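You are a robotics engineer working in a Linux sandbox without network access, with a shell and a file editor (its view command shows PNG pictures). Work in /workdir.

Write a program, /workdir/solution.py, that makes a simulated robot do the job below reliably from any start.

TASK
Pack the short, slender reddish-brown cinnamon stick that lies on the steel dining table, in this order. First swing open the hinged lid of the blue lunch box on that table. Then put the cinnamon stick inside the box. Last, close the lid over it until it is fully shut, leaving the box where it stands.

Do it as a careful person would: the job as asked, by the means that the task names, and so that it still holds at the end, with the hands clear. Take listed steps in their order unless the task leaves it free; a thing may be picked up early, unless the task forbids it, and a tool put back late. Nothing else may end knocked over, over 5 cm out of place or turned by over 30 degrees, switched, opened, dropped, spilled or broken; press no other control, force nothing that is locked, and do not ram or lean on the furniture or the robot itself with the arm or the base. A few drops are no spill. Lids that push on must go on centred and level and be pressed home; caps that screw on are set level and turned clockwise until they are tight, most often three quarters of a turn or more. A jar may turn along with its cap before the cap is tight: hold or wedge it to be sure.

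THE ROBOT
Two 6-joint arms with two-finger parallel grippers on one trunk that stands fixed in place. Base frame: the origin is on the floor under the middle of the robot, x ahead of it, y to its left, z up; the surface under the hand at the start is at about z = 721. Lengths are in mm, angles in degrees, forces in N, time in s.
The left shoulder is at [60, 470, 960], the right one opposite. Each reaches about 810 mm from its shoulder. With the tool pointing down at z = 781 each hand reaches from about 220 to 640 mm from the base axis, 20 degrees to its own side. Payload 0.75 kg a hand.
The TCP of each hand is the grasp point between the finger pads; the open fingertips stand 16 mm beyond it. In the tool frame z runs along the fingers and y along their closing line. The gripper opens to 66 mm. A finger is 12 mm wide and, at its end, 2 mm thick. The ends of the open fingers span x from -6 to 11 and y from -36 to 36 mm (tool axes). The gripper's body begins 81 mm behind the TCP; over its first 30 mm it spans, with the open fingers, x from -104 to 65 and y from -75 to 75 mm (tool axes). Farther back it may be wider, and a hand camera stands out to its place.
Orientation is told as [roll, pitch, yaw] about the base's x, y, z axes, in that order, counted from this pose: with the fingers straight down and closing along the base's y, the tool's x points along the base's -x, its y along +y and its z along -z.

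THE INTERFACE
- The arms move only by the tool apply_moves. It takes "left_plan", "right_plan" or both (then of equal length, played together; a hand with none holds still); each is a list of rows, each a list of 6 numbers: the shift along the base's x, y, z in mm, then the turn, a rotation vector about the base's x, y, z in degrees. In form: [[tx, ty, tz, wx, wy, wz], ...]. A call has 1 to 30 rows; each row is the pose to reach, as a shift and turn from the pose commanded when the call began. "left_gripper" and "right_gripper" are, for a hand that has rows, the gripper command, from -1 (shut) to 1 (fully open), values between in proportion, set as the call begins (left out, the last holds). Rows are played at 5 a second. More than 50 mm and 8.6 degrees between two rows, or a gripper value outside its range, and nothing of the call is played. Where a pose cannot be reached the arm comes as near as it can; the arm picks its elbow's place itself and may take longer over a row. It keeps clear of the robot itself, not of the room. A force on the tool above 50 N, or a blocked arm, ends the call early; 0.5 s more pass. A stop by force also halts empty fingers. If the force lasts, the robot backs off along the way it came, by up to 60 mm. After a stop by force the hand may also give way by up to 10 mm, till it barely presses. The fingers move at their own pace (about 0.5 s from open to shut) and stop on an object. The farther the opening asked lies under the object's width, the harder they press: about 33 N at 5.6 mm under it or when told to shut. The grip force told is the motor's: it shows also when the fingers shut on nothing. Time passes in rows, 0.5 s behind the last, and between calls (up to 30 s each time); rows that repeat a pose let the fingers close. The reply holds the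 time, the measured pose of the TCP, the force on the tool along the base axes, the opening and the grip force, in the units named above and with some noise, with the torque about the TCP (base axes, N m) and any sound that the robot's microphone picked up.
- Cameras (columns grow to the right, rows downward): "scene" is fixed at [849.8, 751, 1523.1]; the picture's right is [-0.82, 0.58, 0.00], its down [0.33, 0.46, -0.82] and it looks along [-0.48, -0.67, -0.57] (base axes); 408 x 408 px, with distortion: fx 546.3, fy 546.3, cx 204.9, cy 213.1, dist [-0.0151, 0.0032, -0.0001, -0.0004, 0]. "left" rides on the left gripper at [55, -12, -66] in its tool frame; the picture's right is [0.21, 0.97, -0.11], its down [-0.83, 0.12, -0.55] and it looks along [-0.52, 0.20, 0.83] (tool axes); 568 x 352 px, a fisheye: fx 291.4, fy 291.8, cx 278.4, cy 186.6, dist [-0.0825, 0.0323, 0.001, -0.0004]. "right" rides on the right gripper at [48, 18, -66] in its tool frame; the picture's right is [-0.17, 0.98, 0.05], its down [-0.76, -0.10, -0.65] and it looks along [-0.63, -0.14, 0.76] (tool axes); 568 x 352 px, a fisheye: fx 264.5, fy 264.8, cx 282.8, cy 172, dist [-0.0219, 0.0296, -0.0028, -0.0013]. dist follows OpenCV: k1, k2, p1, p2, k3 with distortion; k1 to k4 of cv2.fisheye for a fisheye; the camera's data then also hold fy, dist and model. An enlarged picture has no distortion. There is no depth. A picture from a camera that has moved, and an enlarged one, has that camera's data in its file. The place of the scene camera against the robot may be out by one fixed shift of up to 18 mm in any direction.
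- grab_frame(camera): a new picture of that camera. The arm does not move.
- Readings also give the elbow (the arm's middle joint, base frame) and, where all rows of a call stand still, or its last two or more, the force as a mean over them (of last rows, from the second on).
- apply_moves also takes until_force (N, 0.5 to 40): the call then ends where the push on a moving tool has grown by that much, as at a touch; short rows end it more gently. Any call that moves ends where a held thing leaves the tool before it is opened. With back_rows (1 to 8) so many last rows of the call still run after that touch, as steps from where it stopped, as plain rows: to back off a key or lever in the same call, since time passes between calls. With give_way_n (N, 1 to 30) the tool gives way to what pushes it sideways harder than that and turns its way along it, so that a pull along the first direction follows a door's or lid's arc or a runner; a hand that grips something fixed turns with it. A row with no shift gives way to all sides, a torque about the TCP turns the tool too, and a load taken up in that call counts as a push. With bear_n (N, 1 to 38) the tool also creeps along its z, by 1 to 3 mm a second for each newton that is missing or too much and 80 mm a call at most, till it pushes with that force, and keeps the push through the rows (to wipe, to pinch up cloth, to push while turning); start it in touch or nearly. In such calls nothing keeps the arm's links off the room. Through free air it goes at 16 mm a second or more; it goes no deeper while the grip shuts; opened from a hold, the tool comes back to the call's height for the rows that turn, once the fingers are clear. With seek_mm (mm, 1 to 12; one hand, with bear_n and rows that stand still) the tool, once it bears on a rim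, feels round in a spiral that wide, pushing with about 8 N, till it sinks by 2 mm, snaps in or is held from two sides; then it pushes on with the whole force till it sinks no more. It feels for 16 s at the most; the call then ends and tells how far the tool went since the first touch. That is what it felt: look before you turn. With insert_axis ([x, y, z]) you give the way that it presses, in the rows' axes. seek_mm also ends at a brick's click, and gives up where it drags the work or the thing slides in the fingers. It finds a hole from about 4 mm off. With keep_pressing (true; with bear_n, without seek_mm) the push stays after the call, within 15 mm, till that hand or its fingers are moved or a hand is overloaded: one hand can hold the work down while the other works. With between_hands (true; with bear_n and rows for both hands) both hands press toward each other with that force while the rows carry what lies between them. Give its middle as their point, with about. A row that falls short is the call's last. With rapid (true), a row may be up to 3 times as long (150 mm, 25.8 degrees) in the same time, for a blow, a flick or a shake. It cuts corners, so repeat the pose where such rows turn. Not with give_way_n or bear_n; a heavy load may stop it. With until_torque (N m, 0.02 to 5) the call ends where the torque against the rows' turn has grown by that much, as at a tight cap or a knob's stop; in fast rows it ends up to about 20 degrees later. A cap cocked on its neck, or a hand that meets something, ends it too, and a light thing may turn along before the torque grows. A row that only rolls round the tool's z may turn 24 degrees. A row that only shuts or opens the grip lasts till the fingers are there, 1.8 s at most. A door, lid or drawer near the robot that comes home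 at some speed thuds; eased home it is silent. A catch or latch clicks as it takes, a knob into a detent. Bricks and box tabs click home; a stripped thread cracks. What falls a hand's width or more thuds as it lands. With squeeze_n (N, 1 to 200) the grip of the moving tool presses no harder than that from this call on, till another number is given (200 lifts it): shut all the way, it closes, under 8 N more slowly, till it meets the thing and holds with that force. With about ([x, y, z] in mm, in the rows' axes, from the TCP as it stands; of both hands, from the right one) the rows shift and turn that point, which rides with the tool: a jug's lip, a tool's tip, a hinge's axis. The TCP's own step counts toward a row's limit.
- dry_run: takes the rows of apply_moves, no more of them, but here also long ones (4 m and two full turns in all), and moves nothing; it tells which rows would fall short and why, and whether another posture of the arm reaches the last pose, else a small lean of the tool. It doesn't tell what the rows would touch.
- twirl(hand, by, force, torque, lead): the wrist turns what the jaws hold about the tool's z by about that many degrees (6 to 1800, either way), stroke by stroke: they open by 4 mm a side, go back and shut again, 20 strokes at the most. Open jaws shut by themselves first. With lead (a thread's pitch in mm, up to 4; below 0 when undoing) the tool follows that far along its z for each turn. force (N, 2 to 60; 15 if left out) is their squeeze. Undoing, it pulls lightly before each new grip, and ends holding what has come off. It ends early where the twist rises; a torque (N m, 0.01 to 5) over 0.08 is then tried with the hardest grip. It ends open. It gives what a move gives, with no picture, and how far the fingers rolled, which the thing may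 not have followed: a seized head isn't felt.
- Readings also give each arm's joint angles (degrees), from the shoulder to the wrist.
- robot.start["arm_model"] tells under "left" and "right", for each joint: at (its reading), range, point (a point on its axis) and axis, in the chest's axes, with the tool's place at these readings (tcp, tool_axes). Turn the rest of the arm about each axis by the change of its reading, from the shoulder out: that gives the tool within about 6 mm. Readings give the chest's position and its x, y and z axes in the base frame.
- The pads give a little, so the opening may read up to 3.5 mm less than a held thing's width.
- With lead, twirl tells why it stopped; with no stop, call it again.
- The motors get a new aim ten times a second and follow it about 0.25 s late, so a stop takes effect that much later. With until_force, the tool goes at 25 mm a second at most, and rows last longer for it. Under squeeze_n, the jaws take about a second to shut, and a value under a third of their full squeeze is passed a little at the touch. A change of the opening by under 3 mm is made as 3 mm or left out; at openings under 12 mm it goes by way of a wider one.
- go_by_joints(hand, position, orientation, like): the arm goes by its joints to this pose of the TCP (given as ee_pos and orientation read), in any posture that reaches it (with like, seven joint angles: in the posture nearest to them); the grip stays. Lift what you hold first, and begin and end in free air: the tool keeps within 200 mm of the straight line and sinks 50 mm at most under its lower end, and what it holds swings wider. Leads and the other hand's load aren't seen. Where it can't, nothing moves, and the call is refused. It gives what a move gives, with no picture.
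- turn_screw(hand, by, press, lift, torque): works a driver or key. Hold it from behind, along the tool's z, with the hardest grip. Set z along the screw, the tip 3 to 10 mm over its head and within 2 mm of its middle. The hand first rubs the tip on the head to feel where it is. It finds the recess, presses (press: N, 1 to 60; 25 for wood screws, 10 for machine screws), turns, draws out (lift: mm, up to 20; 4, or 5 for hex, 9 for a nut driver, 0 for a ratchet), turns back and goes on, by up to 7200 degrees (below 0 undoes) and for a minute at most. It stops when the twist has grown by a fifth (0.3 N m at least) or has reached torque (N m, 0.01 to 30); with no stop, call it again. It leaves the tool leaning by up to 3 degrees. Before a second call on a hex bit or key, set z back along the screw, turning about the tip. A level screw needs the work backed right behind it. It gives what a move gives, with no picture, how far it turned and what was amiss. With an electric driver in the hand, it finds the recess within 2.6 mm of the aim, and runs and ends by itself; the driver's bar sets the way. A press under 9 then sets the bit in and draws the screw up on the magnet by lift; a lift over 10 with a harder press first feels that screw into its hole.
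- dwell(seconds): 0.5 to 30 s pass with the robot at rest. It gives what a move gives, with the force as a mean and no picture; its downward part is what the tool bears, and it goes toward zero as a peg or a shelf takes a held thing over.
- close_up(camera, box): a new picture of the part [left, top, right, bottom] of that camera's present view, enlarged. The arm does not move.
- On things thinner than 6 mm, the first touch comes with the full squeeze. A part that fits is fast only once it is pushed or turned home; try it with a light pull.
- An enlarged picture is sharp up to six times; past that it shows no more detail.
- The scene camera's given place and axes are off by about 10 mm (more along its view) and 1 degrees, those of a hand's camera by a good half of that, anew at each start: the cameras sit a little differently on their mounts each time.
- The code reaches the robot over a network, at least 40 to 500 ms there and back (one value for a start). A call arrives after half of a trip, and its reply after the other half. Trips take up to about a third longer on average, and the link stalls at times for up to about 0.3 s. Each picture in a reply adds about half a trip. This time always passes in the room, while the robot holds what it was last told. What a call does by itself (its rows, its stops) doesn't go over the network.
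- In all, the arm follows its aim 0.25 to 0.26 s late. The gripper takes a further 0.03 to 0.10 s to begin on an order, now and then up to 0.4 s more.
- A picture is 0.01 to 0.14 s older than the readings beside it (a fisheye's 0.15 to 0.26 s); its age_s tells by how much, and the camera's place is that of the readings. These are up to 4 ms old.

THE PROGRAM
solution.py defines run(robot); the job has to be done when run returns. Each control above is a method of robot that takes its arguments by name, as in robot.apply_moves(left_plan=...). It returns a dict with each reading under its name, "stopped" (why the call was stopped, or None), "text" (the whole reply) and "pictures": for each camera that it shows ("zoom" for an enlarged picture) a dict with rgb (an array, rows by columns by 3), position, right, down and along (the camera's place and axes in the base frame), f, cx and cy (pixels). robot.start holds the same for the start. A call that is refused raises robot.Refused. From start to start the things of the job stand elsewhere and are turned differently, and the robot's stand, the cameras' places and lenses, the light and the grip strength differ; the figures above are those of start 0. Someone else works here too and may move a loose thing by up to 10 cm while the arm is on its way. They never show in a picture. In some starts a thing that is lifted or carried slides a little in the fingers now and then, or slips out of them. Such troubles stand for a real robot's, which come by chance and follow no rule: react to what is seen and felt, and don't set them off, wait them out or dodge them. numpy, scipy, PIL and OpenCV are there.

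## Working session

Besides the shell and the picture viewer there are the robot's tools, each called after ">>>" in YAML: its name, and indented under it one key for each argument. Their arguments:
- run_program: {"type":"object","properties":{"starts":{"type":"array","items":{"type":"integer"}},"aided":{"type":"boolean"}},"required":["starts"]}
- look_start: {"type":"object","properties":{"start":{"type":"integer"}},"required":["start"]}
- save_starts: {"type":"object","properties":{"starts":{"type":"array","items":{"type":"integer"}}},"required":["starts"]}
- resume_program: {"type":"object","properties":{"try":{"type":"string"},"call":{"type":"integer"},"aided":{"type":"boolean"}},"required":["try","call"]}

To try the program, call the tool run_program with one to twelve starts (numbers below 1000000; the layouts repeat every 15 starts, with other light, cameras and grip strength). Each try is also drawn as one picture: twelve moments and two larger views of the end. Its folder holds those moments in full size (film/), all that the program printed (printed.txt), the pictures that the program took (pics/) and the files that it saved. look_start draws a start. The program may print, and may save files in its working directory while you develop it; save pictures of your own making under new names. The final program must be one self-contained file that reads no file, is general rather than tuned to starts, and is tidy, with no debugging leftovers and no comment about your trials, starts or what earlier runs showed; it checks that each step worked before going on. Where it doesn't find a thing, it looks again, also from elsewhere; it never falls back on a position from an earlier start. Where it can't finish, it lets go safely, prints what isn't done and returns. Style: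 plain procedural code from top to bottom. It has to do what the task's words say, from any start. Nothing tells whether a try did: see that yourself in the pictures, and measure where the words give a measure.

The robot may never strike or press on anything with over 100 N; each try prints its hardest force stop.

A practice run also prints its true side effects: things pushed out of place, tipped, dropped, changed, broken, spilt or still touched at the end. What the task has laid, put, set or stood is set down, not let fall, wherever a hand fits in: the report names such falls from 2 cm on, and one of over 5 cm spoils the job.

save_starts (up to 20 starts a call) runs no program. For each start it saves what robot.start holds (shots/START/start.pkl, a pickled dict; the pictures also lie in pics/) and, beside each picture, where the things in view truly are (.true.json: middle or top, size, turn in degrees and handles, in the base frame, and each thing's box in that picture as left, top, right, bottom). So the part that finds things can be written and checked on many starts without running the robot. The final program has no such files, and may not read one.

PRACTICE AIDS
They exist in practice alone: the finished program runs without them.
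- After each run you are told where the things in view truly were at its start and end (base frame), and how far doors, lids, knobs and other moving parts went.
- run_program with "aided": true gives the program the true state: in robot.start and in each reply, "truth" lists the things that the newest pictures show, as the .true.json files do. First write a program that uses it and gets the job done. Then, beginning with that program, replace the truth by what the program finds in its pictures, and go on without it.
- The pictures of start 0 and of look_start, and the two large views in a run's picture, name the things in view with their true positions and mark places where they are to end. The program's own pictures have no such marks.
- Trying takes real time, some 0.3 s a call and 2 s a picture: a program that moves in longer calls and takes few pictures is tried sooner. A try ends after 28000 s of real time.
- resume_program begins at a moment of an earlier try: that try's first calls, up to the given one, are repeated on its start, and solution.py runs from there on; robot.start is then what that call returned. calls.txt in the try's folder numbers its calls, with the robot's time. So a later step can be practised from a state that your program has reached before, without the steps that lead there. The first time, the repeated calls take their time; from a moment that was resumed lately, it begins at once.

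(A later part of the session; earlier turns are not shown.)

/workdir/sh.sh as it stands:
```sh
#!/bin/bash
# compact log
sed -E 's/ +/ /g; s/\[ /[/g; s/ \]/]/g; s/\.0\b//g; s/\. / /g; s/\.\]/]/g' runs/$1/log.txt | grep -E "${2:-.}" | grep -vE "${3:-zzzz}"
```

```bash
cd /workdir && cat t_gr.py; ./sh.sh 107_start9 'stick|check|SETBACK|PLAN|LID' | head -50 | cut -c1-220; echo; ./sh.sh 107_start179 'stick|check|SETBACK|PLAN|LID' | head -75 | tail -50| cut -c1-220
```

```text
import pickle,sys
for run in sys.argv[1:]:
    L=pickle.load(open('runs/%s/log.pkl'%run,'rb')); out=[]
    for n,kw,r,*_ in L:
        for h in ('left','right'):
            if h+'_gripper' in kw:
                out.append('%.1f%s>%.1f/%.1f%s'%((kw[h+'_gripper']+1)*33,'' if kw.get('squeeze_n',200)==200 else 's%g'%kw['squeeze_n'],r[h+'_opening'],r[h+'_finger_force'],' STOP' if r['stopped'] else ''))
    print(run,' '.join(out))
stick [-6.2 -2.3 1.8]
check left True 0.97 [-9.3 2.4 1.4 0.1 -3.5 0.1] [1.3 0.5 0 -2.8 0.8 -3.5]
LID 0.11 -0
PLAN the box's wall {'cost': 74, 'hand': 'right', 'touch': {'cost': 41, 'slope': 23, 'how': (-90, 56, 270, 10, 23)}, 'push': {'cost': 19, 'wall': 1, 'along': -32, 'shift': [-35, 8, 0], 'place': [443, -101, 718, 174, 1, 0
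check right True 0.99 [-6.1 2.8 0.4 0.5 -2.9 -0.2] [0.6 0.4 -0.1 -0.3 0.9 1.9]
check left True 0.96 [-4.3 3.6 0.2 0.4 -2.9 -0.3] [1 0.4 0.1 -3 0.6 -3.3]
LID -0.31 -0
PLAN the box's wall {'cost': 47, 'hand': 'right', 'touch': {'cost': 8, 'slope': 8, 'how': (0, 42, 0, 0, 8)}, 'push': {'cost': 77, 'wall': 0, 'along': -60, 'shift': [6, 27, 0], 'place': [445, -78, 717, 176, 1, 0]}, 'start
check right True 0.94 [-4.3 0.7 -1.4 0.5 -2.6 0.2] [0.6 0.6 -0.3 -0.4 0.8 2]
check left True 0.9 [-4.7 3.4 -1.4 0.8 -2.6 -0.1] [1.1 0.5 0.2 -3 0.6 -3.4]
LID -0.12 -0
PLAN the catch {'cost': 17, 'front': 'left', 'end': 1, 'dip': 45, 'touch': {'cost': 8, 'slope': 8, 'how': (0, 42, 0, 0, 8)}, 'along': 33}
check right True 0.89 [-6.3 2.2 -1.8 0.7 -2.4 0.1] [0.6 0.8 -0.5 -0.5 1.3 2]
check left True 0.97 [-5.5 3.4 -2.5 0.4 -2.3 0] [1.1 0.4 0.1 -3.1 0.5 -3.4]
check left True 0.95 [-3.9 3.5 -2 0.1 -2.3 0.4] [1.1 0.5 0.1 -3 0.6 -3.4]
LID 2.98 2.6
PLAN the lid's rim {'cost': 18, 'prop': {'hand': 'left', 'spot': (0, -66, 90), 'lower': 1, 'shut': (0, 30), 'wide': (0, -60), 'swing': {'stages': [(1, -20), (1, 3), (7, 5), (15, 7), (25, 9), (25, -20)], 'spots': [(0, -66
check right True 0.71 [-5.7 3.6 -1.3 -0.1 -2.3 0.3] [0.5 0.7 -0.5 -0.4 1.3 2.3]
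check left True 0.98 [-5.1 3.1 -1.6 -0.2 -2.2 0.1] [1.1 0.3 0.2 -3.1 0.7 -3.5]
check right True 0.77 [-10.3 6.2 -1.3 -0 -2.2 0.5] [0.5 0.6 -0.7 -0.2 1.5 2.2]
check left True 0.81 [-6.4 1.2 -1.3 0.5 -2.2 -0.4] [1.1 0.2 0.2 -3.1 0.9 -3.3]
LID 104.62 105
PLAN the stick {'cost': 12, 'hand': 'right', 'take': (180, 0, 0), 'start': [69, 50, 56, -0, 74, 87], 'lay': (array([25., -12., 10]), 180, 0, 0)}
#152 take_stick/travel r [349 -75 931] e [-1.4 -0.3 -9.1] q [53 29 73 0 78 64] d5 0.41 F [-10 -15 -1] 65.9 T [453 -88 177 105] 0 [312, 36, 723]
#153 take_stick/travel r [263 45 822] e [1.1 -3.4 -3.2] q [68 49 58 0 72 85] d5 0.11 F [-7 -20 2] 65.9 T [453 -88 177 105] 0 [312, 36, 723]
stick [-9.5 2.2 -1.3]
#155 take_stick/glide r [281 45 777] e [-0.9 -0.5 0.5] q [66 54 57 0 68 84] d5 0.42 F [-8 -16 4] 65.9 T [453 -88 177 105] 0 [312, 36, 723]
stick [-9.4 2.4 -1.3]
#157 take_stick/grip r [282 46 777] e [0.9 1.4 -0] q [66 55 56 0 68 84] d5 -0.04 F [-11 -23 2] 36 T [453 -88 177 105] 0 [312, 36, 723]
#203 take_stick/glide r [302 36 744] e [0.4 0.3 -0.8] q [64 59 54 0 66 81] d5 0.09 F [4 6 -8] 10.7 2.6 T [453 -88 177 105] 0 [311, 34, 738]
check scene True 0.75 [-16.5 -3.8 -1.3 -0.2 -2 -102.8] False
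SETBACK pack_stick the box no longer stands open in its place
check left True 0.79 [-15.7 -1.6 -1.5 -0.2 -2 -0.2] [1.4 -0 0.6 -3.1 1.4 -3.3]
LID 104.82 105
SETBACK pack_stick the cinnamon stick was not found
check right True 0.78 [-13.5 -0.2 -1.2 -0 -1.8 1.2] [0.7 0 -0.4 -0.2 2.4 2.5]
check left True 0.81 [-13.1 0.3 -1.3 -0 -1.9 0.2] [1.2 -0.3 0.6 -3.3 1.4 -3.3]
LID 105.18 105
SETBACK pack_stick the cinnamon stick was not found
check right True 0.77 [-10.8 1.8 -0.8 -0.6 -1.9 0.5] [0.9 0 -0.3 -0.1 1.9 2.3]
check left True 0.78 [-11 1.6 -0.7 -0.2 -1.9 0.3] [1.1 -0.4 0.7 -3.5 1.3 -3.4]
LID 105.33 105
SETBACK pack_stick the cinnamon stick was not found
check right True 0.77 [-9.6 2.3 -0.4 -0.1 -1.9 1.1] [0.8 -0.1 -0.3 -0.5 1.7 2.4]
check left True 0.78 [-10 1.9 -0.5 0.1 -1.9 -0.2] [1.1 -0.5 0.7 -3.5 1.1 -3.4]
LID 104.79 105
SETBACK pack_stick the cinnamon stick was not found
check right True 0.8 [-8.8 2.4 -0.1 0 -1.9 0.7] [0.9 -0.2 -0.3 -0.6 1.5 2.3]
check left True 0.79 [-9.1 2 -0.2 0.1 -1.9 -0.7] [1.1 -0.5 0.8 -3.5 1 -3.4]
LID 104.29 105

#144 take_stick/grip r [275 -4 783] e [-0.2 -0.7 -1.1] q [67 45 75 -1 59 100] d5 -0.11 F [1 4 4] 36 T [319 -162 163 105] 0 [294, -12, 730]
#186 take_stick/glide r [293 -29 747] e [-0.9 -3.9 -9.9] q [64 48 77 -1 55 98] d5 0.18 F [7 16 -9] 10.8 1.7 T [319 -162 163 105] 0 [289, -23, 736]
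check scene False 0 [-5 -5.3 0.4 -0.7 -1.1 1.1] False
check left True 0.55 [38 615.8 -0.1 11.9 -1.3 -111.7] [1.6 -0.1 -0.3 -2.2 -1.8 0.8]
SETBACK pack_stick the box no longer stands open in its place
check left False 0 [38 615.8 -0.1 11.9 -1.3 -111.7] [1.6 -0.1 -0.3 -2.2 -1.8 0.8]
check left True 0.59 [1.5 -3.4 -0.1 0.3 -1.3 0.2] [1.6 -0.1 -0.2 -2.1 -1.8 0.8]
check left True 0.82 [-3.3 -3.6 -0.1 -0.2 -1.3 2.1] [1.6 -0.1 -0.2 -2 -1.8 0.9]
LID 107.14 105
stick [-2.2 -0.5 -0.1]
PLAN the stick {'cost': 5, 'hand': 'right', 'take': (180, 0, 0), 'start': [68, 39, 75, -0, 66, 105], 'lay': (array([0., -12., 10]), 150, 0, 0)}
#225 take_stick/travel r [249 -4 819] e [-0.4 -6.8 -10.6] q [69 40 76 -1 63 104] d5 -0.23 F [4 12 -1] 65.8 T [319 -162 163 105] 0 [288, -24, 730]
stick [-2.5 -2.2 -0.1]
#227 take_stick/glide r [268 -10 796] e [0 3.2 11.2] q [67 41 79 -1 56 102] d5 -0.05 F [0 3 4] 65.8 T [319 -162 163 105] 0 [288, -24, 730]
stick [-1.7 -2.5 -0.1]
#229 take_stick/grip r [268 -11 795] e [-0.1 -0.3 -0.9] q [67 41 80 -1 56 101] d5 -0.29 F [1 3 4] 36 T [319 -162 163 105] 0 [288, -24, 730]
#265 take_stick/glide r [287 -34 747] e [-2.3 -4.7 -8.6] q [64 46 81 -1 52 99] d5 -0.01 F [6 14 -9] 10.8 1.9 T [319 -162 163 105] 0 [285, -28, 737]
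check scene False 0 [-3.3 -3.6 -0.1 -0.2 -1.3 2.1] False
check left True 0.57 [38.8 616.1 -0.6 12.3 -1.4 -111.6] [1.6 0.1 -0.5 -2.2 -1.7 0.8]
SETBACK pack_stick the box no longer stands open in its place
check left False 0 [38.8 616.1 -0.6 12.3 -1.4 -111.6] [1.6 0.1 -0.5 -2.2 -1.7 0.8]
check left True 0.54 [3 -5.1 -0.7 0.3 -1.3 0.1] [1.6 0.1 -0.4 -2.1 -1.7 0.8]
check left True 0.84 [-2.8 -4.9 -0.7 -0.3 -1.4 2.5] [1.6 0.1 -0.4 -2.1 -1.7 1]
LID 107.51 105
stick [-1.7 -0.5 -0.7]
PLAN the stick {'cost': 13, 'hand': 'right', 'take': (180, 0, 0), 'start': [68, 38, 77, -0, 64, 105], 'lay': (array([0., -12., 10]), 150, 0, 0)}
#304 take_stick/travel r [247 -8 828] e [0.4 -5.4 -1.1] q [69 38 79 -1 62 105] d5 -0.09 F [1 4 4] 66.1 T [319 -162 163 105] 0 [285, -30, 730]
stick [-2.2 -1.4 -0.7]
#306 take_stick/glide r [263 -18 786] e [-2.5 0.4 2] q [67 41 81 0 55 102] d5 0.25 F [0 3 5] 66.1 T [319 -162 163 105] 0 [285, -30, 730]
stick [-1.4 -2.1 -0.7]
#308 take_stick/grip r [263 -19 785] e [-0.2 -0.5 -1.1] q [67 41 82 0 55 102] d5 -0.11 F [0 4 4] 36 T [319 -162 163 105] 0 [285, -30, 730]
#343 take_stick/glide r [283 -39 748] e [-2.4 -4.8 -7.4] q [64 45 83 0 51 99] d5 -0.06 F [7 13 -9] 10.8 1.4 T [319 -162 163 105] 0 [283, -35, 739]
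check scene False 0 [-2.8 -4.9 -0.7 -0.3 -1.4 2.5] False
check left True 0.56 [39.2 616.3 -1.1 12 -1.4 -111.2] [1.7 0.2 -0.7 -2.3 -1.6 0.9]
SETBACK pack_stick the box no longer stands open in its place
check left False 0 [39.2 616.3 -1.1 12 -1.4 -111.2] [1.7 0.2 -0.7 -2.3 -1.6 0.9]
check left True 0.53 [2 -1.7 -1.1 0.7 -1.4 0.2] [1.7 0.3 -0.7 -2.2 -1.7 0.9]
check left True 0.87 [-1.9 -5 -1.2 -0.3 -1.4 1.9] [1.6 0.2 -0.7 -2.2 -1.7 1]
LID 106.89 105
stick [-1.2 -0.7 -1.2]
PLAN the stick {'cost': 32, 'hand': 'right', 'take': (180, 0, -12), 'start': [66, 51, 56, 3, 86, 104], 'lay': (array([0., -12., 10]), 180, 0, 0)}
#382 take_stick/travel r [258 6 828] e [0.1 -2.2 1] q [67 50 56 3 83 104] d5 0.24 F [-5 -11 3] 65.8 T [319 -162 163 105] 0 [282, -36, 730]
stick [-1 -1.8 -1.2]
#384 take_stick/glide r [272 -18 783] e [0 -2.8 -0.1] q [65 50 65 2 74 102] d5 -0.32 F [1 3 4] 65.8 T [319 -162 163 105] 0 [282, -36, 730]
stick [-1.7 -2.7 -1.2]
#386 take_stick/grip r [272 -20 781] e [0.2 -1.4 -1.6] q [65 50 65 2 74 102] d5 -0.06 F [-6 -13 3] 30.8 T [319 -162 163 105] 0 [282, -36, 730]
#426 take_stick/glide r [279 -46 755] e [-1.9 -3.9 -3] q [63 50 72 1 69 99] d5 0.21 F [7 13 -8] 10.5 2.2 T [319 -162 163 105] 0 [278, -44, 743]
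check scene False 0 [-1.9 -5 -1.2 -0.3 -1.4 1.9] False
check left True 0.6 [40 616.1 -1.6 12.4 -1.5 -111.2] [1.7 0.4 -0.9 -2.3 -1.6 0.9]
SETBACK pack_stick the box no longer stands open in its place
```

```bash
cd /workdir && for r in 107_start317 107_start315 107_start9 107_start151 107_start316 106_start318 106_start320 106_start324 106_start325; do python3 t_gr.py $r | sed -E 's/66.0>6[0-9.]+\/[0-9.]+ ?//g' | cut -c1-1500; done
```

```text
107_start317 0.0>0.0/19.5 32.0>32.0/0.0 51.7>52.0/0.3 49.5>49.1/0.1 46.8>46.3/0.2 44.4>46.1/0.0 36.0>36.0/0.0 17.5>17.8/0.1 13.5>13.9/0.0 17.2>16.7/0.1 13.2>12.8/0.1 16.9>16.7/0.0 12.9>12.8/0.1 16.6>16.7/0.1 12.6>12.8/0.0 16.3>15.8/0.0 12.3>11.9/0.1 16.0>15.8/0.1 12.0>11.9/0.1 15.7>15.8/0.1 11.7>11.9/0.0 15.4>15.8/0.1 11.4>11.9/0.1 15.1>14.8/0.2 11.1>11.2/1.1 14.8>15.1/0.0 10.8>10.6/0.1 14.5>14.6/0.0 10.5>10.6/0.1 14.2>14.6/0.1 10.2>10.6/0.0 13.9>13.7/0.1 9.9>9.9/1.3 13.6>13.9/0.0 9.6>9.9/0.0 13.3>13.0/0.0 9.3>9.7/0.1 13.0>12.8/0.0 9.0>9.7/0.0 12.7>12.8/0.1 8.7>8.5/0.4 12.4>12.4/0.1 8.4>8.8/0.0 12.1>11.9/0.0 8.1>8.1/1.5 11.8>12.1/0.0 7.8>8.5/0.1 11.5>11.5/0.1 7.5>7.4/1.0 11.2>11.3/0.0 7.2>7.2/1.4 10.9>11.2/0.1 6.9>7.0/1.5 10.6>11.0/0.1 6.6>6.8/2.1 28.0>27.5/0.1 48.8>49.0/0.2 53.6>53.8/0.1 58.4>58.0/0.1 61.5>61.9/0.5 62.9>61.9/0.0 63.2>61.9/0.0 0.0>0.0/19.1 
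107_start315 0.0>0.0/26.2 32.0>31.9/0.0 55.5>55.9/0.5 52.2>52.1/0.0 48.1>48.3/0.4 44.7>45.2/0.0 36.0>36.1/0.1 18.3>18.2/0.1 14.3>14.4/0.6 18.0>18.2/0.5 18.0>18.2/0.0 14.0>14.4/0.0 17.7>17.5/0.1 13.7>13.3/0.0 17.4>17.5/0.1 13.4>13.3/0.0 17.1>17.5/0.1 13.1>13.3/0.0 16.8>17.5/0.2 12.8>12.2/0.2 16.5>16.3/0.1 12.5>12.2/0.0 16.2>16.3/0.1 12.2>12.2/0.1 15.9>16.3/0.1 11.9>12.2/0.1 15.6>15.2/0.0 11.6>11.4/0.0 15.3>15.2/0.0 11.3>11.4/0.1 15.0>15.2/0.1 11.0>11.4/0.1 14.7>14.4/0.0 10.7>10.3/0.0 14.4>14.4/0.0 10.4>10.3/0.1 14.1>14.4/0.1 10.1>10.3/0.0 13.8>13.3/0.1 9.8>10.3/0.0 13.5>13.3/0.1 9.5>8.7/0.0 13.2>13.7/0.1 9.2>9.1/0.0 12.9>13.3/0.0 8.9>8.7/0.0 12.6>12.5/0.1 8.6>9.1/0.0 12.3>12.2/0.1 8.3>8.4/0.2 12.0>12.5/0.1 8.0>8.7/0.0 11.7>11.8/0.0 7.7>7.2/0.1 11.4>11.4/0.1 7.4>6.8/0.1 11.1>10.6/0.0 7.1>7.6/0.1 10.8>10.6/0.1 6.8>6.1/0.1 10.5>10.3/0.0 6.5>5.7/0.0 10.2>10.6/0.0 6.2>6.8/0.1 9.9>9.5/0.1 5.9>4.9/0.1 9.6>10.3/0.1 5.6>6.5/0.1 9.3>8.7/0.0 5.3>4.9/0.1 9.0>8.4/0.0 5.0>5.3/0.0 8.7>8.7/0.1 28.0>27.7/0.0 36.0>35.7/0.0 18.3>18.6/0.2 14.3>14.4/0.1 18.0>17.5/0.1 14.0>13.7/0.1 17.7>17.5/0.0 13.7>13.7/0.1 17.4>17.5/0.0 13.4>13.7/0.0 17.1>17.5/0.1 13.1>13.7/0.0 16.8>16.7/0.0 12.8>12.5/0.0 16.5>16.7/0.0 12.5>12.5/0.0 16.2>16.7/0.1 12.2>12.5/0.1 15.9>15.6/0.2 11.9>12.2/1.0 15.6>16.0/0.0 11.6>11.0/7.8 28.0>28.1/0.0 48.8>49.0/0.2 53.6>54.0/0.1 58.4>58.1/0.5 61.5>61.2/0.1 62.9>61.2/0.2 63.2>61.2/0.0 0.0>0.0/24.9 
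107_start9 0.0>0.0/23.1 0.0>0.0/23.0 0.0>0.0/21.3 32.0>32.0/0.0 55.5>56.0/0.6 52.2>52.2/0.3 48.1>48.2/0.1 44.7>45.1/0.1 36.0>36.0/0.0 17.6>18.1/0.6 17.6>18.2/0.6 17.6>17.9/0.0 13.6>14.1/0.1 17.3>17.0/0.1 13.3>13.0/0.1 17.0>16.6/0.0 13.0>13.0/1.0 16.7>15.7/0.1 12.7>12.6/0.0 16.4>16.3/0.0 12.4>12.5/0.1 16.1>16.3/0.1 12.1>12.5/0.1 15.8>15.4/0.1 11.8>11.5/1.0 15.5>15.7/0.1 11.5>11.7/0.4 15.2>15.7/0.0 11.2>11.4/0.6 14.9>15.4/0.0 10.9>11.4/0.3 14.6>14.4/0.1 10.6>10.9/1.2 14.3>13.9/0.1 10.3>10.7/3.1 
107_start151 0.0>0.0/25.0 0.0>0.0/24.6 32.0>32.0/0.1 51.7>52.0/0.1 49.5>49.2/0.3 46.8>46.0/0.6 44.4>46.0/0.1 36.0>36.0/0.1 18.1>19.0/2.2 18.1>18.6/0.9 18.1>18.6/0.7 18.1>18.8/1.8 18.1>18.6/0.8 18.1>18.4/0.5 18.1>18.4/1.0 18.1>18.2/0.1 14.1>14.2/0.1 17.8>18.4/0.8 17.8>18.2/0.2 13.8>14.2/0.1 17.5>17.2/0.1 13.5>13.2/0.1 17.2>17.2/0.1 13.2>13.2/0.2 16.9>17.2/0.0 12.9>13.2/0.0 16.6>16.2/0.2 12.6>12.4/0.9 16.3>16.4/0.1 12.3>12.6/0.1 16.0>15.6/0.1 12.0>12.0/1.2 15.7>15.2/0.1 11.7>11.2/7.1 28.0>28.4/0.7 48.8>49.0/0.1 53.6>54.0/0.3 58.4>58.0/0.7 61.5>61.2/0.1 62.9>61.2/0.2 63.2>61.2/0.1 0.0>0.0/25.7 0.0>0.0/25.6 
107_start316 0.0>0.0/24.0 0.0>0.0/26.0 32.0>32.0/0.1 51.7>52.0/0.0 49.5>48.8/0.1 46.8>46.0/0.2 44.4>46.0/0.1 36.0>36.0/0.1 18.2>19.2/2.1 18.2>19.2/1.5 18.2>19.2/1.3 18.2>18.8/0.1 14.2>14.8/0.2 17.9>16.8/0.0 13.9>13.6/0.1 17.6>16.8/0.0 13.6>13.6/0.0 17.3>17.2/0.1 13.3>13.2/0.0 17.0>17.2/0.0 13.0>13.2/0.1 16.7>17.2/0.0 12.7>13.2/0.1 16.4>16.0/0.2 12.4>12.8/1.6 28.0>27.6/0.1 48.8>48.8/0.5 53.6>53.6/0.6 58.4>58.8/0.0 61.5>61.6/0.0 62.9>61.6/0.0 63.2>61.6/0.1 0.0>0.0/23.4 0.0>0.0/26.2 
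106_start318 0.0>0.0/25.1 32.0>32.0/0.0 59.4>59.1/0.6 55.0>55.2/0.3 49.5>49.0/0.0 44.9>45.1/0.0 36.0>36.1/0.1 16.9>17.0/0.0 12.9>13.1/0.2 16.6>17.0/0.1 12.6>13.1/0.1 16.3>16.1/0.0 12.3>12.0/0.0 16.0>16.1/0.1 12.0>12.0/0.1 15.7>16.1/0.0 11.7>12.0/0.1 15.4>15.0/0.0 11.4>11.3/1.0 15.1>15.4/0.1 11.1>11.5/0.5 14.8>14.5/0.1 10.8>11.0/1.7 28.0>27.8/0.1 48.8>49.0/0.2 53.6>54.1/0.0 58.4>58.2/0.3 61.5>61.2/0.3 62.9>61.2/0.0 63.2>61.2/0.2 0.0>0.0/24.6 
106_start320 0.0>0.0/25.2 32.0>32.0/0.1 55.5>55.8/0.1 52.2>51.8/0.0 48.1>47.9/0.4 44.7>45.0/0.5 36.0>36.0/0.0 18.0>18.7/2.8 18.0>18.4/1.9 18.0>18.0/0.1 14.0>14.0/0.1 17.7>17.6/0.2 13.7>13.7/0.0 17.4>17.6/0.0 13.4>13.7/0.1 17.1>16.6/0.0 13.1>12.6/0.7 16.8>16.6/0.0 12.8>13.0/0.1 16.5>16.9/0.1 12.5>13.0/0.1 16.2>15.8/0.0 12.2>12.2/1.1 15.9>16.2/0.0 11.9>10.4/4.1 28.0>28.4/0.1 48.8>49.0/0.6 53.6>54.0/0.2 58.4>58.3/0.2 61.5>61.2/0.2 62.9>61.2/0.1 63.2>61.2/0.0 0.0>0.0/25.6 0.0>0.0/25.7 
106_start324 0.0>0.0/25.8 0.0>0.0/24.9 0.0>0.0/23.2 0.0>0.0/25.8 32.0>31.9/0.0 55.5>56.0/0.2 52.2>52.1/0.2 48.1>48.2/0.2 44.7>45.1/0.9 36.0>36.1/0.0 17.7>17.9/0.0 13.7>14.0/0.8 17.4>17.1/0.1 13.4>13.2/0.2 17.1>17.1/0.0 13.1>13.2/0.1 16.8>17.1/0.0 12.8>13.2/0.1 16.5>16.2/0.0 12.5>12.0/0.1 16.2>16.2/0.0 12.2>12.0/0.1 15.9>16.2/0.1 11.9>12.0/0.0 15.6>15.1/0.0 11.6>11.5/1.8 28.0>27.7/0.3 49.8>49.6/0.1 55.5>55.7/0.1 61.3>61.6/0.2 65.0>64.7/0.0 0.0>0.0/25.9 0.0>0.0/24.9 
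106_start325 0.0>0.0/16.3 32.0>32.0/0.1 51.7>52.2/0.0 49.5>49.3/0.0 46.8>46.2/0.0 44.4>43.4/0.2 36.0>36.0/0.2 19.2>19.4/0.4 15.2>15.7/0.2 18.9>18.7/0.1 14.9>14.7/0.0 18.6>18.6/0.0 14.6>14.6/0.0 18.3>18.1/0.1 14.3>14.1/0.0 18.0>18.2/0.2 14.0>14.2/0.0 17.7>17.3/0.0 13.7>13.1/0.0 17.4>17.3/0.0 13.4>13.3/0.1 17.1>17.3/0.0 13.1>13.3/0.0 16.8>17.3/0.0 12.8>13.3/0.1 16.5>16.3/0.1 12.5>12.2/0.0 16.2>15.7/0.0 12.2>12.6/0.8 15.9>15.2/0.0 11.9>12.5/0.6 15.6>14.7/0.1 11.6>11.4/6.4 28.0>27.8/0.1 49.8>50.1/1.0 55.5>56.2/0.2 61.3>61.1/0.2 65.0>65.3/0.0 0.0>0.0/15.6 
```

```bash
cd /workdir && cat dev.py; ./sh.sh 107_start317 'take_stick|pinch|touch_down|ease_off|lay_stick|set_down|carry|^stick|nudge|settle' | awk '/take_stick/{f=1} f' | head -90 | cut -c1-170
```

```text
# ================================================================ development harness
import pickle, traceback, time, sys
np.set_printoptions(suppress=True, linewidth=220)
LOG = []; TRUE = {}
def note(*a):
    with open('log.txt', 'a') as f: print(*[np.round(x, 1) if isinstance(x, np.ndarray) else round(float(x), 2) if isinstance(x, float) else x for x in a], file=f)
def brief(p): return {k: brief(v) if isinstance(v, SimpleNamespace) else np.round(v).tolist() if isinstance(v, (np.ndarray, float)) else v for k, v in vars(p).items() if k not in ('axes', 'path', 'gaps', 'starts', 'contact', 'thrust', 'tip')}
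def true_box():
    l, b = TRUE.get('lunch box lid'), TRUE.get('lunch box')
    if not l or not b: return np.zeros(6)
    return np.r_[b['centre'][:2], TRUE.setdefault('z', b['foot_top_z'][0]), b['yaw'], TRUE.setdefault('s', b['size'][0] / 200), l['now']]
def box_err():
    e = S.known[:6] - true_box(); e[3] = (e[3] + 180) % 360 - 180; e[4] *= 100; return e
def stick_err():
    t = TRUE.get('cinnamon quill')
    return S.stick.mean(0) - (t['centre'] if t else 0)
class Spy:
    def __init__(self, robot): self.r = robot; self.start = robot.start; self.Refused = robot.Refused; self.n = 0; self.see('start', {}, robot.start)
    def see(self, name, kw, r):
        LOG.append((name, kw, r, S.known.copy() if hasattr(S, 'known') else None, {k: pickle.dumps(v) for k, v in vars(S).items() if k not in ('robot', 'last')}))
        for t in r.get('truth', []):
            if 'tilt' in t or 'pivot' in t: TRUE[t['name']] = t
    def __getattr__(self, name):
        def call(**kw):
            r = getattr(self.r, name)(**kw); self.n += 1; self.see(name, kw, r)
            who = [f.name for f in traceback.extract_stack()[:-1] if f.name not in ('play', 'follow', 'run', 'job', '<module>', '<listcomp>')][-2:]
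            if 'left_ee_pos' in r:
                keep = S.last; S.last = r; out = []
                for h in SIDE:
                    if h + '_plan' in kw or kw.get('hand') == h:
                        out += [h[0], np.int32(pose(h)[0].round()), 'e', pose(h)[0] - forward(h, S.aim[h] + joint_error(h))[0], 'q', np.int32(read_joints(h).round()), 'd5', (read_joints(h) - S.aim[h])[5], 'F', np.int32(r[h + '_force']), r[h + '_opening'], r[h + '_finger_force'] if r[h + '_finger_force'] > 1 else '']
                S.last = keep
                extra = [x[:200] for x in r['text'].split('\n') if any(w in x.lower() for w in ('sound', 'heard', 'click', 'short', 'reach', 'thud'))]
                note('#%d' % self.n, '/'.join(who), *out, r['stopped'] or '', 'T', true_box()[[0, 1, 3, 5]], TRUE.get('lunch box', {}).get('tilt', ''), TRUE.get('cinnamon quill', {}).get('centre', '') if 'stick' in str(traceback.extract_stack()) else '', *extra)
            return r
        return call
job = globals().get('experiment') or run
def run(robot):
    t = time.process_time()
    try: job(Spy(robot))
    except Exception: note(traceback.format_exc()); print(traceback.format_exc()[-150:])
    finally: note('cpu', time.process_time() - t); pickle.dump(LOG, open('log.pkl', 'wb'))
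#117 take_stick/travel l [314 104 843] e [-3.6 6.1 -5.8] q [57 29 92 -3 61 86] d5 0.79 F [-7 11 2] 66.1 T [545 97 -28 105] 0 [339, 109, 727]
#118 take_stick/travel l [306 82 828] e [0.1 -0.4 0.3] q [59 32 90 -2 59 90] d5 -0.04 F [-7 13 2] 66.1 T [545 97 -28 105] 0 [339, 109, 727]
stick [2.3 2.9 -0.7]
#120 take_stick/glide l [322 101 781] e [-1.1 0.8 -0.3] q [56 36 94 -2 51 88] d5 0.3 F [1 -5 6] 66.1 T [545 97 -28 105] 0 [339, 109, 727]
stick [2.6 2.8 -0.7]
#122 take_stick/grip l [321 102 778] e [-1.4 0.8 -2.6] q [56 36 94 -2 50 88] d5 -0.02 F [1 -5 4] 36 T [545 97 -28 105] 0 [339, 109, 727]
#123 settle/glide l [346 115 755] e [1.7 0.9 1] q [53 39 93 -3 48 84] d5 0 F [-9 12 4] 36 T [545 97 -28 105] 0 [339, 109, 727]
#124 settle/glide l [343 112 754] e [-1.6 -1.9 0.1] q [53 40 92 -2 48 84] d5 -0.15 F [-7 10 6] 36 T [545 97 -28 105] 0 [339, 109, 727]
#125 settle/glide l [346 115 754] e [1.4 1 0.1] q [53 39 93 -2 48 84] d5 -0.36 F [5 -7 0] 36 T [545 97 -28 105] 0 [339, 109, 727]
#126 nudge/bear_down l [345 116 752] e [-0.2 1.5 -0.9] q [53 40 93 -2 48 84] d5 0.14 F [-2 2 3] 36 T [545 97 -28 105] 0 [339, 109, 727]
#127 nudge/bear_down l [345 115 750] e [-0.1 1.9 -0.5] q [53 40 93 -2 47 84] d5 0.35 F [0 1 6] 36 T [545 97 -28 105] 0 [339, 109, 727]
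#128 nudge/bear_down l [344 115 747] e [-1.2 2.3 -1.9] q [53 40 93 -2 47 84] d5 0.59 F [-5 6 5] 36 T [545 97 -28 105] 0 [339, 109, 727]
#129 nudge/bear_down l [344 114 744] e [-1 1.6 -2] q [53 41 93 -1 47 84] d5 0.5 F [-8 13 5] 36 T [545 97 -28 105] 0 [339, 109, 727]
#130 nudge/bear_down l [346 112 744] e [0.7 0.2 0] q [53 41 93 -2 46 84] d5 0.16 F [-3 3 5] 36 T [545 97 -28 105] 0 [339, 109, 727]
#131 nudge/bear_down l [345 111 744] e [0.9 -1.6 1.8] q [53 41 92 -1 46 83] d5 -0.09 F [-5 5 5] 36 T [545 97 -28 105] 0 [339, 109, 727]
#132 nudge/bear_down l [344 114 741] e [0.1 -0.3 0.4] q [53 41 93 -1 46 84] d5 0.01 F [-4 4 4] 36 T [545 97 -28 105] 0 [339, 109, 727]
#133 nudge/bear_down l [345 115 739] e [0.6 0.8 0.2] q [53 41 92 -2 46 84] d5 0.33 F [-4 5 3] 36 T [545 97 -28 105] 0 [339, 109, 727]
#134 nudge/bear_down l [345 115 738] e [0.9 1.3 1.6] q [53 42 93 -2 46 84] d5 0.44 F [-7 10 8] 35.5 T [545 97 -28 105] 0 [339, 109, 727]
#135 nudge/bear_down l [346 114 738] e [1.8 1.4 3.7] q [53 42 92 -2 46 84] d5 0.26 F [-5 7 14] 37.1 2.2 T [545 97 -28 105] 0 [339, 109, 727]
#136 nudge/bear_down l [345 115 738] e [1.5 1.8 -0.5] q [53 42 93 -2 46 83] d5 0.13 F [-3 4 0] 35.8 T [545 97 -28 105] 0 [339, 109, 727]
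#137 pinch/grip l [343 114 738] e [-2 -0.5 0.1] q [53 42 93 -1 46 84] d5 0.1 F [-2 4 0] 17.8 T [545 97 -28 105] 0 [339, 109, 727]
#138 pinch/grip l [343 114 738] e [-0.1 -0.1 -0] q [53 42 93 -1 46 84] d5 0.16 F [-2 5 0] 13.9 T [545 97 -28 105] 0 [339, 109, 727]
#139 pinch/grip l [343 114 738] e [-0.1 -0.1 0] q [53 42 93 -1 46 84] d5 0.02 F [-2 4 0] 16.7 T [545 97 -28 105] 0 [339, 109, 727]
#140 pinch/grip l [343 114 738] e [0.1 0.1 -0] q [53 42 93 -1 46 84] d5 0.12 F [-1 1 0] 12.8 T [545 97 -28 105] 0 [339, 109, 727]
#141 pinch/grip l [343 114 738] e [-0.1 -0.1 0] q [53 42 93 -1 46 84] d5 0.02 F [-2 4 0] 16.7 T [545 97 -28 105] 0 [339, 109, 727]
#142 pinch/grip l [343 114 738] e [0.1 -0.4 -0.1] q [53 42 92 -1 46 83] d5 -0.37 F [-1 2 0] 12.8 T [545 97 -28 105] 0 [339, 109, 727]
#143 pinch/grip l [343 114 738] e [0.1 0.1 -0] q [53 42 93 -1 46 83] d5 -0.02 F [-1 1 0] 16.7 T [545 97 -28 105] 0 [339, 109, 727]
#144 pinch/grip l [343 114 738] e [0.1 0.1 -0] q [53 42 93 -1 46 83] d5 0.02 F [-1 1 0] 12.8 T [545 97 -28 105] 0 [339, 109, 727]
#145 pinch/grip l [344 114 738] e [0.1 0 0] q [53 42 93 -1 46 83] d5 -0.01 F [-2 2 0] 15.8 T [545 97 -28 105] 0 [339, 109, 727]
#146 pinch/grip l [344 114 738] e [0.1 0.1 -0] q [53 42 93 -1 46 83] d5 -0.02 F [-1 2 0] 11.9 T [545 97 -28 105] 0 [339, 109, 727]
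#147 pinch/grip l [344 114 738] e [0.1 0.1 -0] q [53 42 93 -1 46 83] d5 0.02 F [0 3 -1] 15.8 T [545 97 -28 105] 0 [339, 109, 727]
#148 pinch/grip l [344 114 738] e [-0.1 -0 0.1] q [53 42 93 -1 46 83] d5 0.01 F [-2 1 0] 11.9 T [545 97 -28 105] 0 [339, 109, 727]
#149 pinch/grip l [344 114 738] e [0.1 0.1 -0] q [53 42 93 -1 46 83] d5 -0.02 F [-1 2 0] 15.8 T [545 97 -28 105] 0 [339, 109, 727]
#150 pinch/grip l [344 113 738] e [-0.1 -0.9 0.1] q [53 42 93 -1 46 83] d5 0 F [3 -3 -1] 11.9 T [545 97 -28 105] 0 [339, 109, 727]
#151 pinch/grip l [344 113 738] e [0.1 0.1 -0] q [53 41 93 -1 46 83] d5 0.02 F [3 -3 -1] 15.8 T [545 97 -28 105] 0 [339, 109, 727]
#152 pinch/grip l [344 113 738] e [0.1 0.1 -0] q [53 41 93 -1 46 83] d5 -0.02 F [3 -3 -1] 11.9 T [545 97 -28 105] 0 [339, 109, 727]
#153 pinch/grip l [343 114 738] e [-0.8 0.9 0] q [53 42 93 -1 46 83] d5 0.02 F [-4 7 0] 14.8 T [545 97 -28 105] 0 [339, 109, 727]
#154 pinch/grip l [343 114 738] e [-0.6 -0.7 -0.1] q [53 42 93 -1 46 83] d5 -0.18 F [1 0 0] 11.2 1.1 T [545 97 -28 105] 0 [338, 109, 727]
#155 pinch/grip l [343 114 738] e [0.1 0.1 -0] q [53 42 93 -1 46 83] d5 -0.02 F [-6 7 0] 15.1 T [545 97 -28 105] 0 [338, 109, 727]
#156 pinch/grip l [343 114 738] e [0.3 0.3 -0] q [53 42 92 -1 46 83] d5 0 F [-1 2 0] 10.6 T [545 97 -28 105] 0 [338, 109, 727]
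#157 pinch/grip l [343 114 738] e [0.1 0 -0] q [53 42 92 -1 46 83] d5 0.03 F [-1 2 0] 14.6 T [545 97 -28 105] 0 [338, 109, 727]
#158 pinch/grip l [343 114 738] e [0 0 -0.1] q [53 42 92 -1 46 83] d5 0 F [-1 2 0] 10.6 T [545 97 -28 105] 0 [338, 109, 727]
#159 pinch/grip l [343 114 738] e [0.1 0.1 -0] q [53 42 92 -1 46 83] d5 -0.02 F [-1 1 0] 14.6 T [545 97 -28 105] 0 [338, 109, 727]
#160 pinch/grip l [343 114 738] e [0 -0.5 0] q [53 42 92 -1 46 83] d5 -0.02 F [-1 1 0] 10.6 T [545 97 -28 105] 0 [338, 109, 727]
#161 pinch/grip l [343 114 738] e [0.1 0.1 -0] q [53 42 92 -1 46 83] d5 -0.02 F [-1 1 0] 13.7 T [545 97 -28 105] 0 [338, 109, 727]
#162 pinch/grip l [343 114 738] e [-0 0.1 -0] q [53 42 92 -1 46 83] d5 0.13 F [-1 1 0] 9.9 1.3 T [545 97 -28 105] 0 [338, 109, 727]
#163 pinch/grip l [343 114 738] e [0.1 0.1 -0] q [53 42 92 -1 46 83] d5 -0.12 F [-1 1 0] 13.9 T [545 97 -28 105] 0 [338, 109, 727]
#164 pinch/grip l [343 113 738] e [-0.1 -0.8 -0.1] q [53 42 93 -1 46 83] d5 -0.23 F [2 -3 -1] 9.9 T [545 97 -28 105] 0 [339, 109, 727]
#165 pinch/grip l [343 113 738] e [0.2 0.1 0.1] q [53 42 93 -1 46 83] d5 0.11 F [0 1 0] 13 T [545 97 -28 105] 0 [339, 109, 727]
#166 pinch/grip l [344 113 738] e [0.2 0.1 -0] q [53 42 93 -1 46 84] d5 0.51 F [-1 1 -1] 9.7 T [545 97 -28 105] 0 [339, 109, 727]
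#167 pinch/grip l [344 114 738] e [0.1 0.1 -0] q [53 42 93 -1 46 84] d5 -0.12 F [0 1 0] 12.8 T [545 97 -28 105] 0 [339, 109, 727]
#168 pinch/grip l [344 114 738] e [0.1 0.3 0.1] q [53 42 92 -1 46 84] d5 -0.02 F [3 -4 0] 9.7 T [545 97 -28 105] 0 [339, 109, 727]
#169 pinch/grip l [344 114 738] e [0.1 0.1 -0] q [53 42 92 -1 46 84] d5 0.12 F [3 -4 -1] 12.8 T [545 97 -28 105] 0 [339, 109, 727]
#170 pinch/grip l [344 114 738] e [-0.2 -0.2 -0] q [53 42 92 -1 46 84] d5 0.27 F [2 -1 0] 8.5 T [545 97 -28 105] 0 [338, 109, 727]
#171 pinch/grip l [343 112 738] e [-0.4 -1.5 0] q [53 42 92 -1 46 84] d5 -0.3 F [5 -9 -2] 12.4 T [545 97 -28 105] 0 [338, 109, 727]
#172 pinch/grip l [343 113 738] e [-0.4 1 0.1] q [53 42 92 -1 46 84] d5 -0.1 F [0 0 0] 8.8 T [545 97 -28 105] 0 [338, 109, 727]
#173 pinch/grip l [343 113 738] e [0.1 0 0] q [53 42 92 -1 46 84] d5 -0.01 F [1 -1 0] 11.9 T [545 97 -28 105] 0 [338, 109, 727]
#174 pinch/grip l [343 113 738] e [0.1 0.1 -0] q [53 42 92 -1 46 84] d5 0.12 F [0 0 -1] 8.1 1.5 T [545 97 -28 105] 0 [338, 109, 727]
#175 pinch/grip l [343 113 738] e [0.1 0.1 -0] q [53 42 92 -1 46 84] d5 -0.12 F [0 2 -1] 12.1 T [545 97 -28 105] 0 [338, 109, 727]
#176 pinch/grip l [343 114 738] e [0.2 0.1 -0] q [53 42 92 -1 46 84] d5 0.11 F [-1 2 0] 8.5 T [545 97 -28 105] 0 [338, 109, 727]
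#177 pinch/grip l [343 114 738] e [0.1 0.1 -0] q [53 42 92 -1 46 84] d5 -0.12 F [0 2 -1] 11.5 T [545 97 -28 105] 0 [338, 109, 727]
#178 pinch/grip l [344 114 738] e [0.1 0 0] q [53 42 92 -1 46 84] d5 -0.01 F [0 2 0] 7.4 T [545 97 -28 105] 0 [338, 109, 727]
#179 pinch/grip l [343 113 738] e [-0.3 -0.6 0] q [53 42 92 -1 46 83] d5 -0.22 F [1 -3 -1] 11.3 T [545 97 -28 105] 0 [338, 109, 727]
#180 pinch/grip l [343 113 738] e [-0 0.1 -0] q [53 42 92 -1 46 83] d5 -0.01 F [0 -1 -1] 7.2 1.4 T [545 97 -28 105] 0 [339, 108, 727]
#181 pinch/grip l [343 113 738] e [0.2 0 0] q [53 42 92 -1 46 83] d5 -0.12 F [0 0 -1] 11.2 T [545 97 -28 105] 0 [339, 109, 727]
#182 pinch/grip l [343 113 738] e [-0 0.1 -0] q [53 42 92 -1 46 83] d5 0.13 F [4 -6 -1] 7 1.5 T [545 97 -28 105] 0 [339, 109, 727]
#183 pinch/grip l [344 113 738] e [0.2 0.1 0] q [53 42 92 -1 46 84] d5 0.47 F [3 -3 -1] 11 T [545 97 -28 105] 0 [339, 109, 727]
#184 pinch/grip l [344 113 738] e [0 0 -0] q [53 42 92 -1 46 84] d5 -0.1 F [4 -4 0] 6.8 2.1 T [545 97 -28 105] 0 [339, 109, 727]
#185 take_stick/glide l [342 115 750] e [-1.4 2.1 -3.8] q [53 40 93 -1 48 84] d5 -0.01 F [7 -8 -10] 6.8 2.2 T [545 97 -28 105] 0 [338, 111, 739]
#187 carry/glide l [345 113 807] e [3.2 -2.6 0.6] q [53 34 91 -2 56 84] d5 -0.14 F [-1 2 -8] 6.8 2.5 T [545 97 -28 105] 0 [340, 108, 796]
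#188 lay_stick/carry l [500 126 807] e [-1.8 -2.7 -0] q [42 46 68 -10 58 46] d5 -1.57 F [-16 15 2] 6.8 2.6 T [545 97 -28 105] 0 [497, 121, 792]
#189 settle/glide l [500 129 765] e [-1.4 0.4 0.2] q [42 50 70 -13 52 48] d5 -0.13 F [4 -3 5] 6.8 2.7 T [545 97 -28 105] 0 [498, 124, 750]
#190 nudge/bear_down l [500 129 763] e [-0.2 0.2 -0.2] q [42 50 70 -13 51 48] d5 -0 F [3 -2 4] 6.8 2.4 T [545 97 -28 105] 0 [497, 124, 748]
#191 nudge/bear_down l [500 129 760] e [-0.4 0.5 -0.6] q [42 50 70 -13 51 48] d5 0.02 F [0 0 5] 6.8 2.6 T [545 97 -28 105] 0 [497, 124, 746]
#192 nudge/bear_down l [500 129 758] e [-0.5 1.1 -0.9] q [42 50 70 -13 51 49] d5 0.1 F [-2 2 5] 6.8 2.3 T [545 97 -28 105] 0 [498, 125, 744]
#193 nudge/bear_down l [501 128 757] e [0.2 0.2 -0.3] q [42 51 70 -13 50 49] d5 0.15 F [-2 2 5] 6.8 2.2 T [545 97 -28 105] 0 [498, 124, 742]
#194 nudge/bear_down l [501 128 755] e [0.8 -0.5 0.5] q [42 51 70 -13 50 49] d5 0.16 F [0 0 4] 6.8 1.9 T [545 97 -28 105] 0 [499, 123, 741]
#195 nudge/bear_down l [500 129 753] e [0.4 -0.1 -0.4] q [42 51 70 -13 50 49] d5 0.08 F [-8 5 4] 6.8 2.4 T [545 97 -28 105] 0 [498, 124, 738]
#196 nudge/bear_down l [500 129 752] e [-0 0.2 0.9] q [42 51 70 -13 50 49] d5 0.05 F [-8 7 4] 6.8 2 T [545 97 -28 105] 0 [497, 124, 737]
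#197 nudge/bear_down l [501 128 751] e [1 -0.4 1.6] q [42 51 70 -13 50 49] d5 0.46 F [-11 10 6] 6.8 2.2 T [545 97 -28 105] 0 [499, 124, 736]
#198 nudge/bear_down l [502 128 750] e [2 -0.9 2.8] q [42 51 70 -13 50 49] d5 0.56 F [-5 5 5] 6.8 2.5 T [545 97 -28 105] 0 [499, 123, 735]
#199 nudge/bear_down l [499 128 746] e [0.3 -1.1 0.9] q [42 52 70 -13 50 49] d5 0.31 F [-16 15 6] 6.8 2.1 T [545 97 -28 105] 0 [496, 124, 732]
#200 nudge/bear_down l [499 128 746] e [-0.1 -1.4 2.5] q [42 52 70 -13 50 49] d5 -0.13 F [-13 11 7] 6.8 2.8 T [545 97 -28 105] 0 [497, 123, 731]
#201 nudge/bear_down l [503 128 745] e [2.6 -1.6 4.2] q [42 52 70 -14 49 50] d5 0.5 F [-6 7 7] 6.8 2.6 T [545 97 -28 105] 0 [500, 124, 731]
#202 nudge/bear_down l [502 128 745] e [3.2 -2.1 6.1] q [42 52 70 -13 49 49] d5 0.43 F [-7 7 6] 6.8 2.3 T [545 97 -28 105] 0 [500, 124, 731]
#203 nudge/bear_down l [501 128 744] e [2.8 -2.4 6.5] q [42 52 70 -13 49 49] d5 0.12 F [-10 10 7] 6.8 2.6 T [545 97 -28 105] 0 [498, 124, 731]
#204 nudge/bear_down l [501 128 744] e [3.1 -2.7 8.5] q [42 52 70 -13 49 49] d5 0.06 F [-14 12 11] 6.8 1.8 T [545 97 -28 105] 0 [498, 124, 731]
#205 nudge/bear_down l [501 128 743] e [3.7 -3.3 10.4] q [42 52 69 -13 50 49] d5 0.22 F [-7 6 18] 7 2.7 T [545 97 -28 105] 0 [499, 123, 731]
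#206 nudge/bear_down l [501 128 744] e [3.8 -3.3 6.5] q [42 52 69 -13 50 49] d5 0.3 F [6 -5 2] 7 2.9 T [545 97 -27 105] 0 [499, 123, 731]
#207 nudge/bear_down l [498 129 743] e [0.7 -1.7 4] q [42 52 70 -13 50 49] d5 -0.11 F [18 -16 -3] 6.8 2.9 T [543 97 -28 105] 0 [496, 125, 731]
```

```bash
cd /workdir && grep -n -A22 "^def grip\|^def pinch(\|^def take_stick" /tmp/final_v1.py | grep -v '^--' | cut -d- -f2- | awk '/^$/{n++; if(n>1) next} !/^$/{n=0} 1' | head -70; ls runs | awk -F_ '{print $1}' | uniq -c | awk '{printf "%s:%s ", $2,$1}'; ls runs/107_start317; grep -l broken runs/*/*.txt runs/*/*.json 2>/dev/null | head
```

```text
386:def grip(hand, opening, squeeze=200):
    play({hand: [joints(hand)] * (4 if opening else 12)}, opening=opening, squeeze_n=squeeze)

def travel(hand, goal, opening=None):
    """Go to a posture through free air. Rows cannot steer the wrist through straight; its joints can."""
    error = joint_error(hand)
    path = [joints(hand)] + route(hand, goal, S.last[hand + "_opening"] if opening is None else opening)
    for k, (bent, leg) in enumerate(groupby(path, lambda q: np.sign(int((q - error)[4] / 9)))):
        leg = list(leg)
        if bent and k:
            position, axes = forward(hand, leg[0] - error)
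            angles = Rotation.from_matrix(axes * [-1, 1, -1]).as_euler("xyz", degrees=True)
            take_reply(S.robot.go_by_joints(hand=hand, position=position.tolist(), orientation=angles.tolist(),
                                            like=np.insert(leg[0] - error, 2, 0).tolist()))
            come_to_rest(hand, S.lead[hand])
        if bent:
            follow(hand, leg, opening, 14)

def line(start, end, step):
    turn = turn_between(start[1], end[1])
    count = int(max(np.linalg.norm(end[0] - start[0]) / step, np.linalg.norm(turn) / 4)) + 2
1389:def pinch(hand):
    """Take hold of the stick, which dents easily. The fingers shut in steps: one is to end just within its width."""
    poised = np.linalg.norm(S.stick[1] - S.stick[0]) / SLENDERNESS + 4
    ease_off(hand, 3)
    for force in (0, -2, -4, -6):
        grip(hand, 24)
        grip(hand, poised)
        if S.last[hand + "_finger_force"] > 1.5:
            ease_off(hand, force)
        elif abs(S.last[hand + "_opening"] - poised) < .5:
            break
    grip(hand, 0, SQUEEZE)

1403:def take_stick(plan):
    hand = plan.hand
    travel(hand, plan.start, 66)
    glide(hand, *sighting(aim_at_stick(plan), 45))
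    place = aim_at_stick(plan)
    grip(hand, pinch_gap(plan.take[2]))
    settle(hand, *raised(place, 18))
    touch_down(hand, place[0])
    pinch(hand)
    glide(hand, *raised(pose(hand), 25), 4)
    if not holding(hand):
        raise Setback("the fingers missed the stick")

def carry(hand, place):
    """Take the stick to a pose at that pose's height, round the box where its lid is in the way."""
    box, goal = S.known[BOX], inverse(hand, *place)
    glide(hand, *raised(pose(hand), place[0][2] - pose(hand)[0][2]))
    halfway = forward(hand, (joints(hand) + goal) / 2)
    for point in [halfway[0], *from_box(corners((-150, 150), (-10, -70, -130), [0]), box)]:
        station = solve(hand, [(np.r_[point[:2], place[0][2]], halfway[1])], 1)
        path = station and stepped(hand, [joints(hand), *station, goal], 14)
        if path and all(clearance(hand, q, 12, box) > 6 for q in path):
002:4 003:1 004:2 005:1 006:1 007:1 008:2 009:1 010:4 011:2 012:1 013:1 014:1 015:1 016:1 017:1 018:1 019:1 020:1 021:1 022:1 023:1 024:1 025:1 026:1 027:1 028:1 029:1 030:1 031:1 032:1 033:1 034:1 035:1 036:1 037:8 038:3 039:4 040:2 041:4 042:2 043:7 044:4 045:6 046:8 048:12 049:8 050:1 051:8 052:8 053:8 054:7 055:6 056:1 057:1 058:1 059:1 060:1 061:1 062:1 063:1 064:1 065:1 066:1 067:1 068:1 069:1 070:1 071:1 072:1 073:1 074:1 075:1 076:1 077:6 078:1 079:1 080:1 081:1 082:1 083:1 084:1 085:1 086:1 087:8 088:2 089:1 090:1 091:1 092:4 093:1 094:1 095:1 096:1 097:1 098:1 099:1 100:1 101:1 102:1 103:1 104:1 105:1 106:4 107:6 calls.txt
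film
film.png
log.pkl
log.txt
pics
printed.txt
solution.py
```

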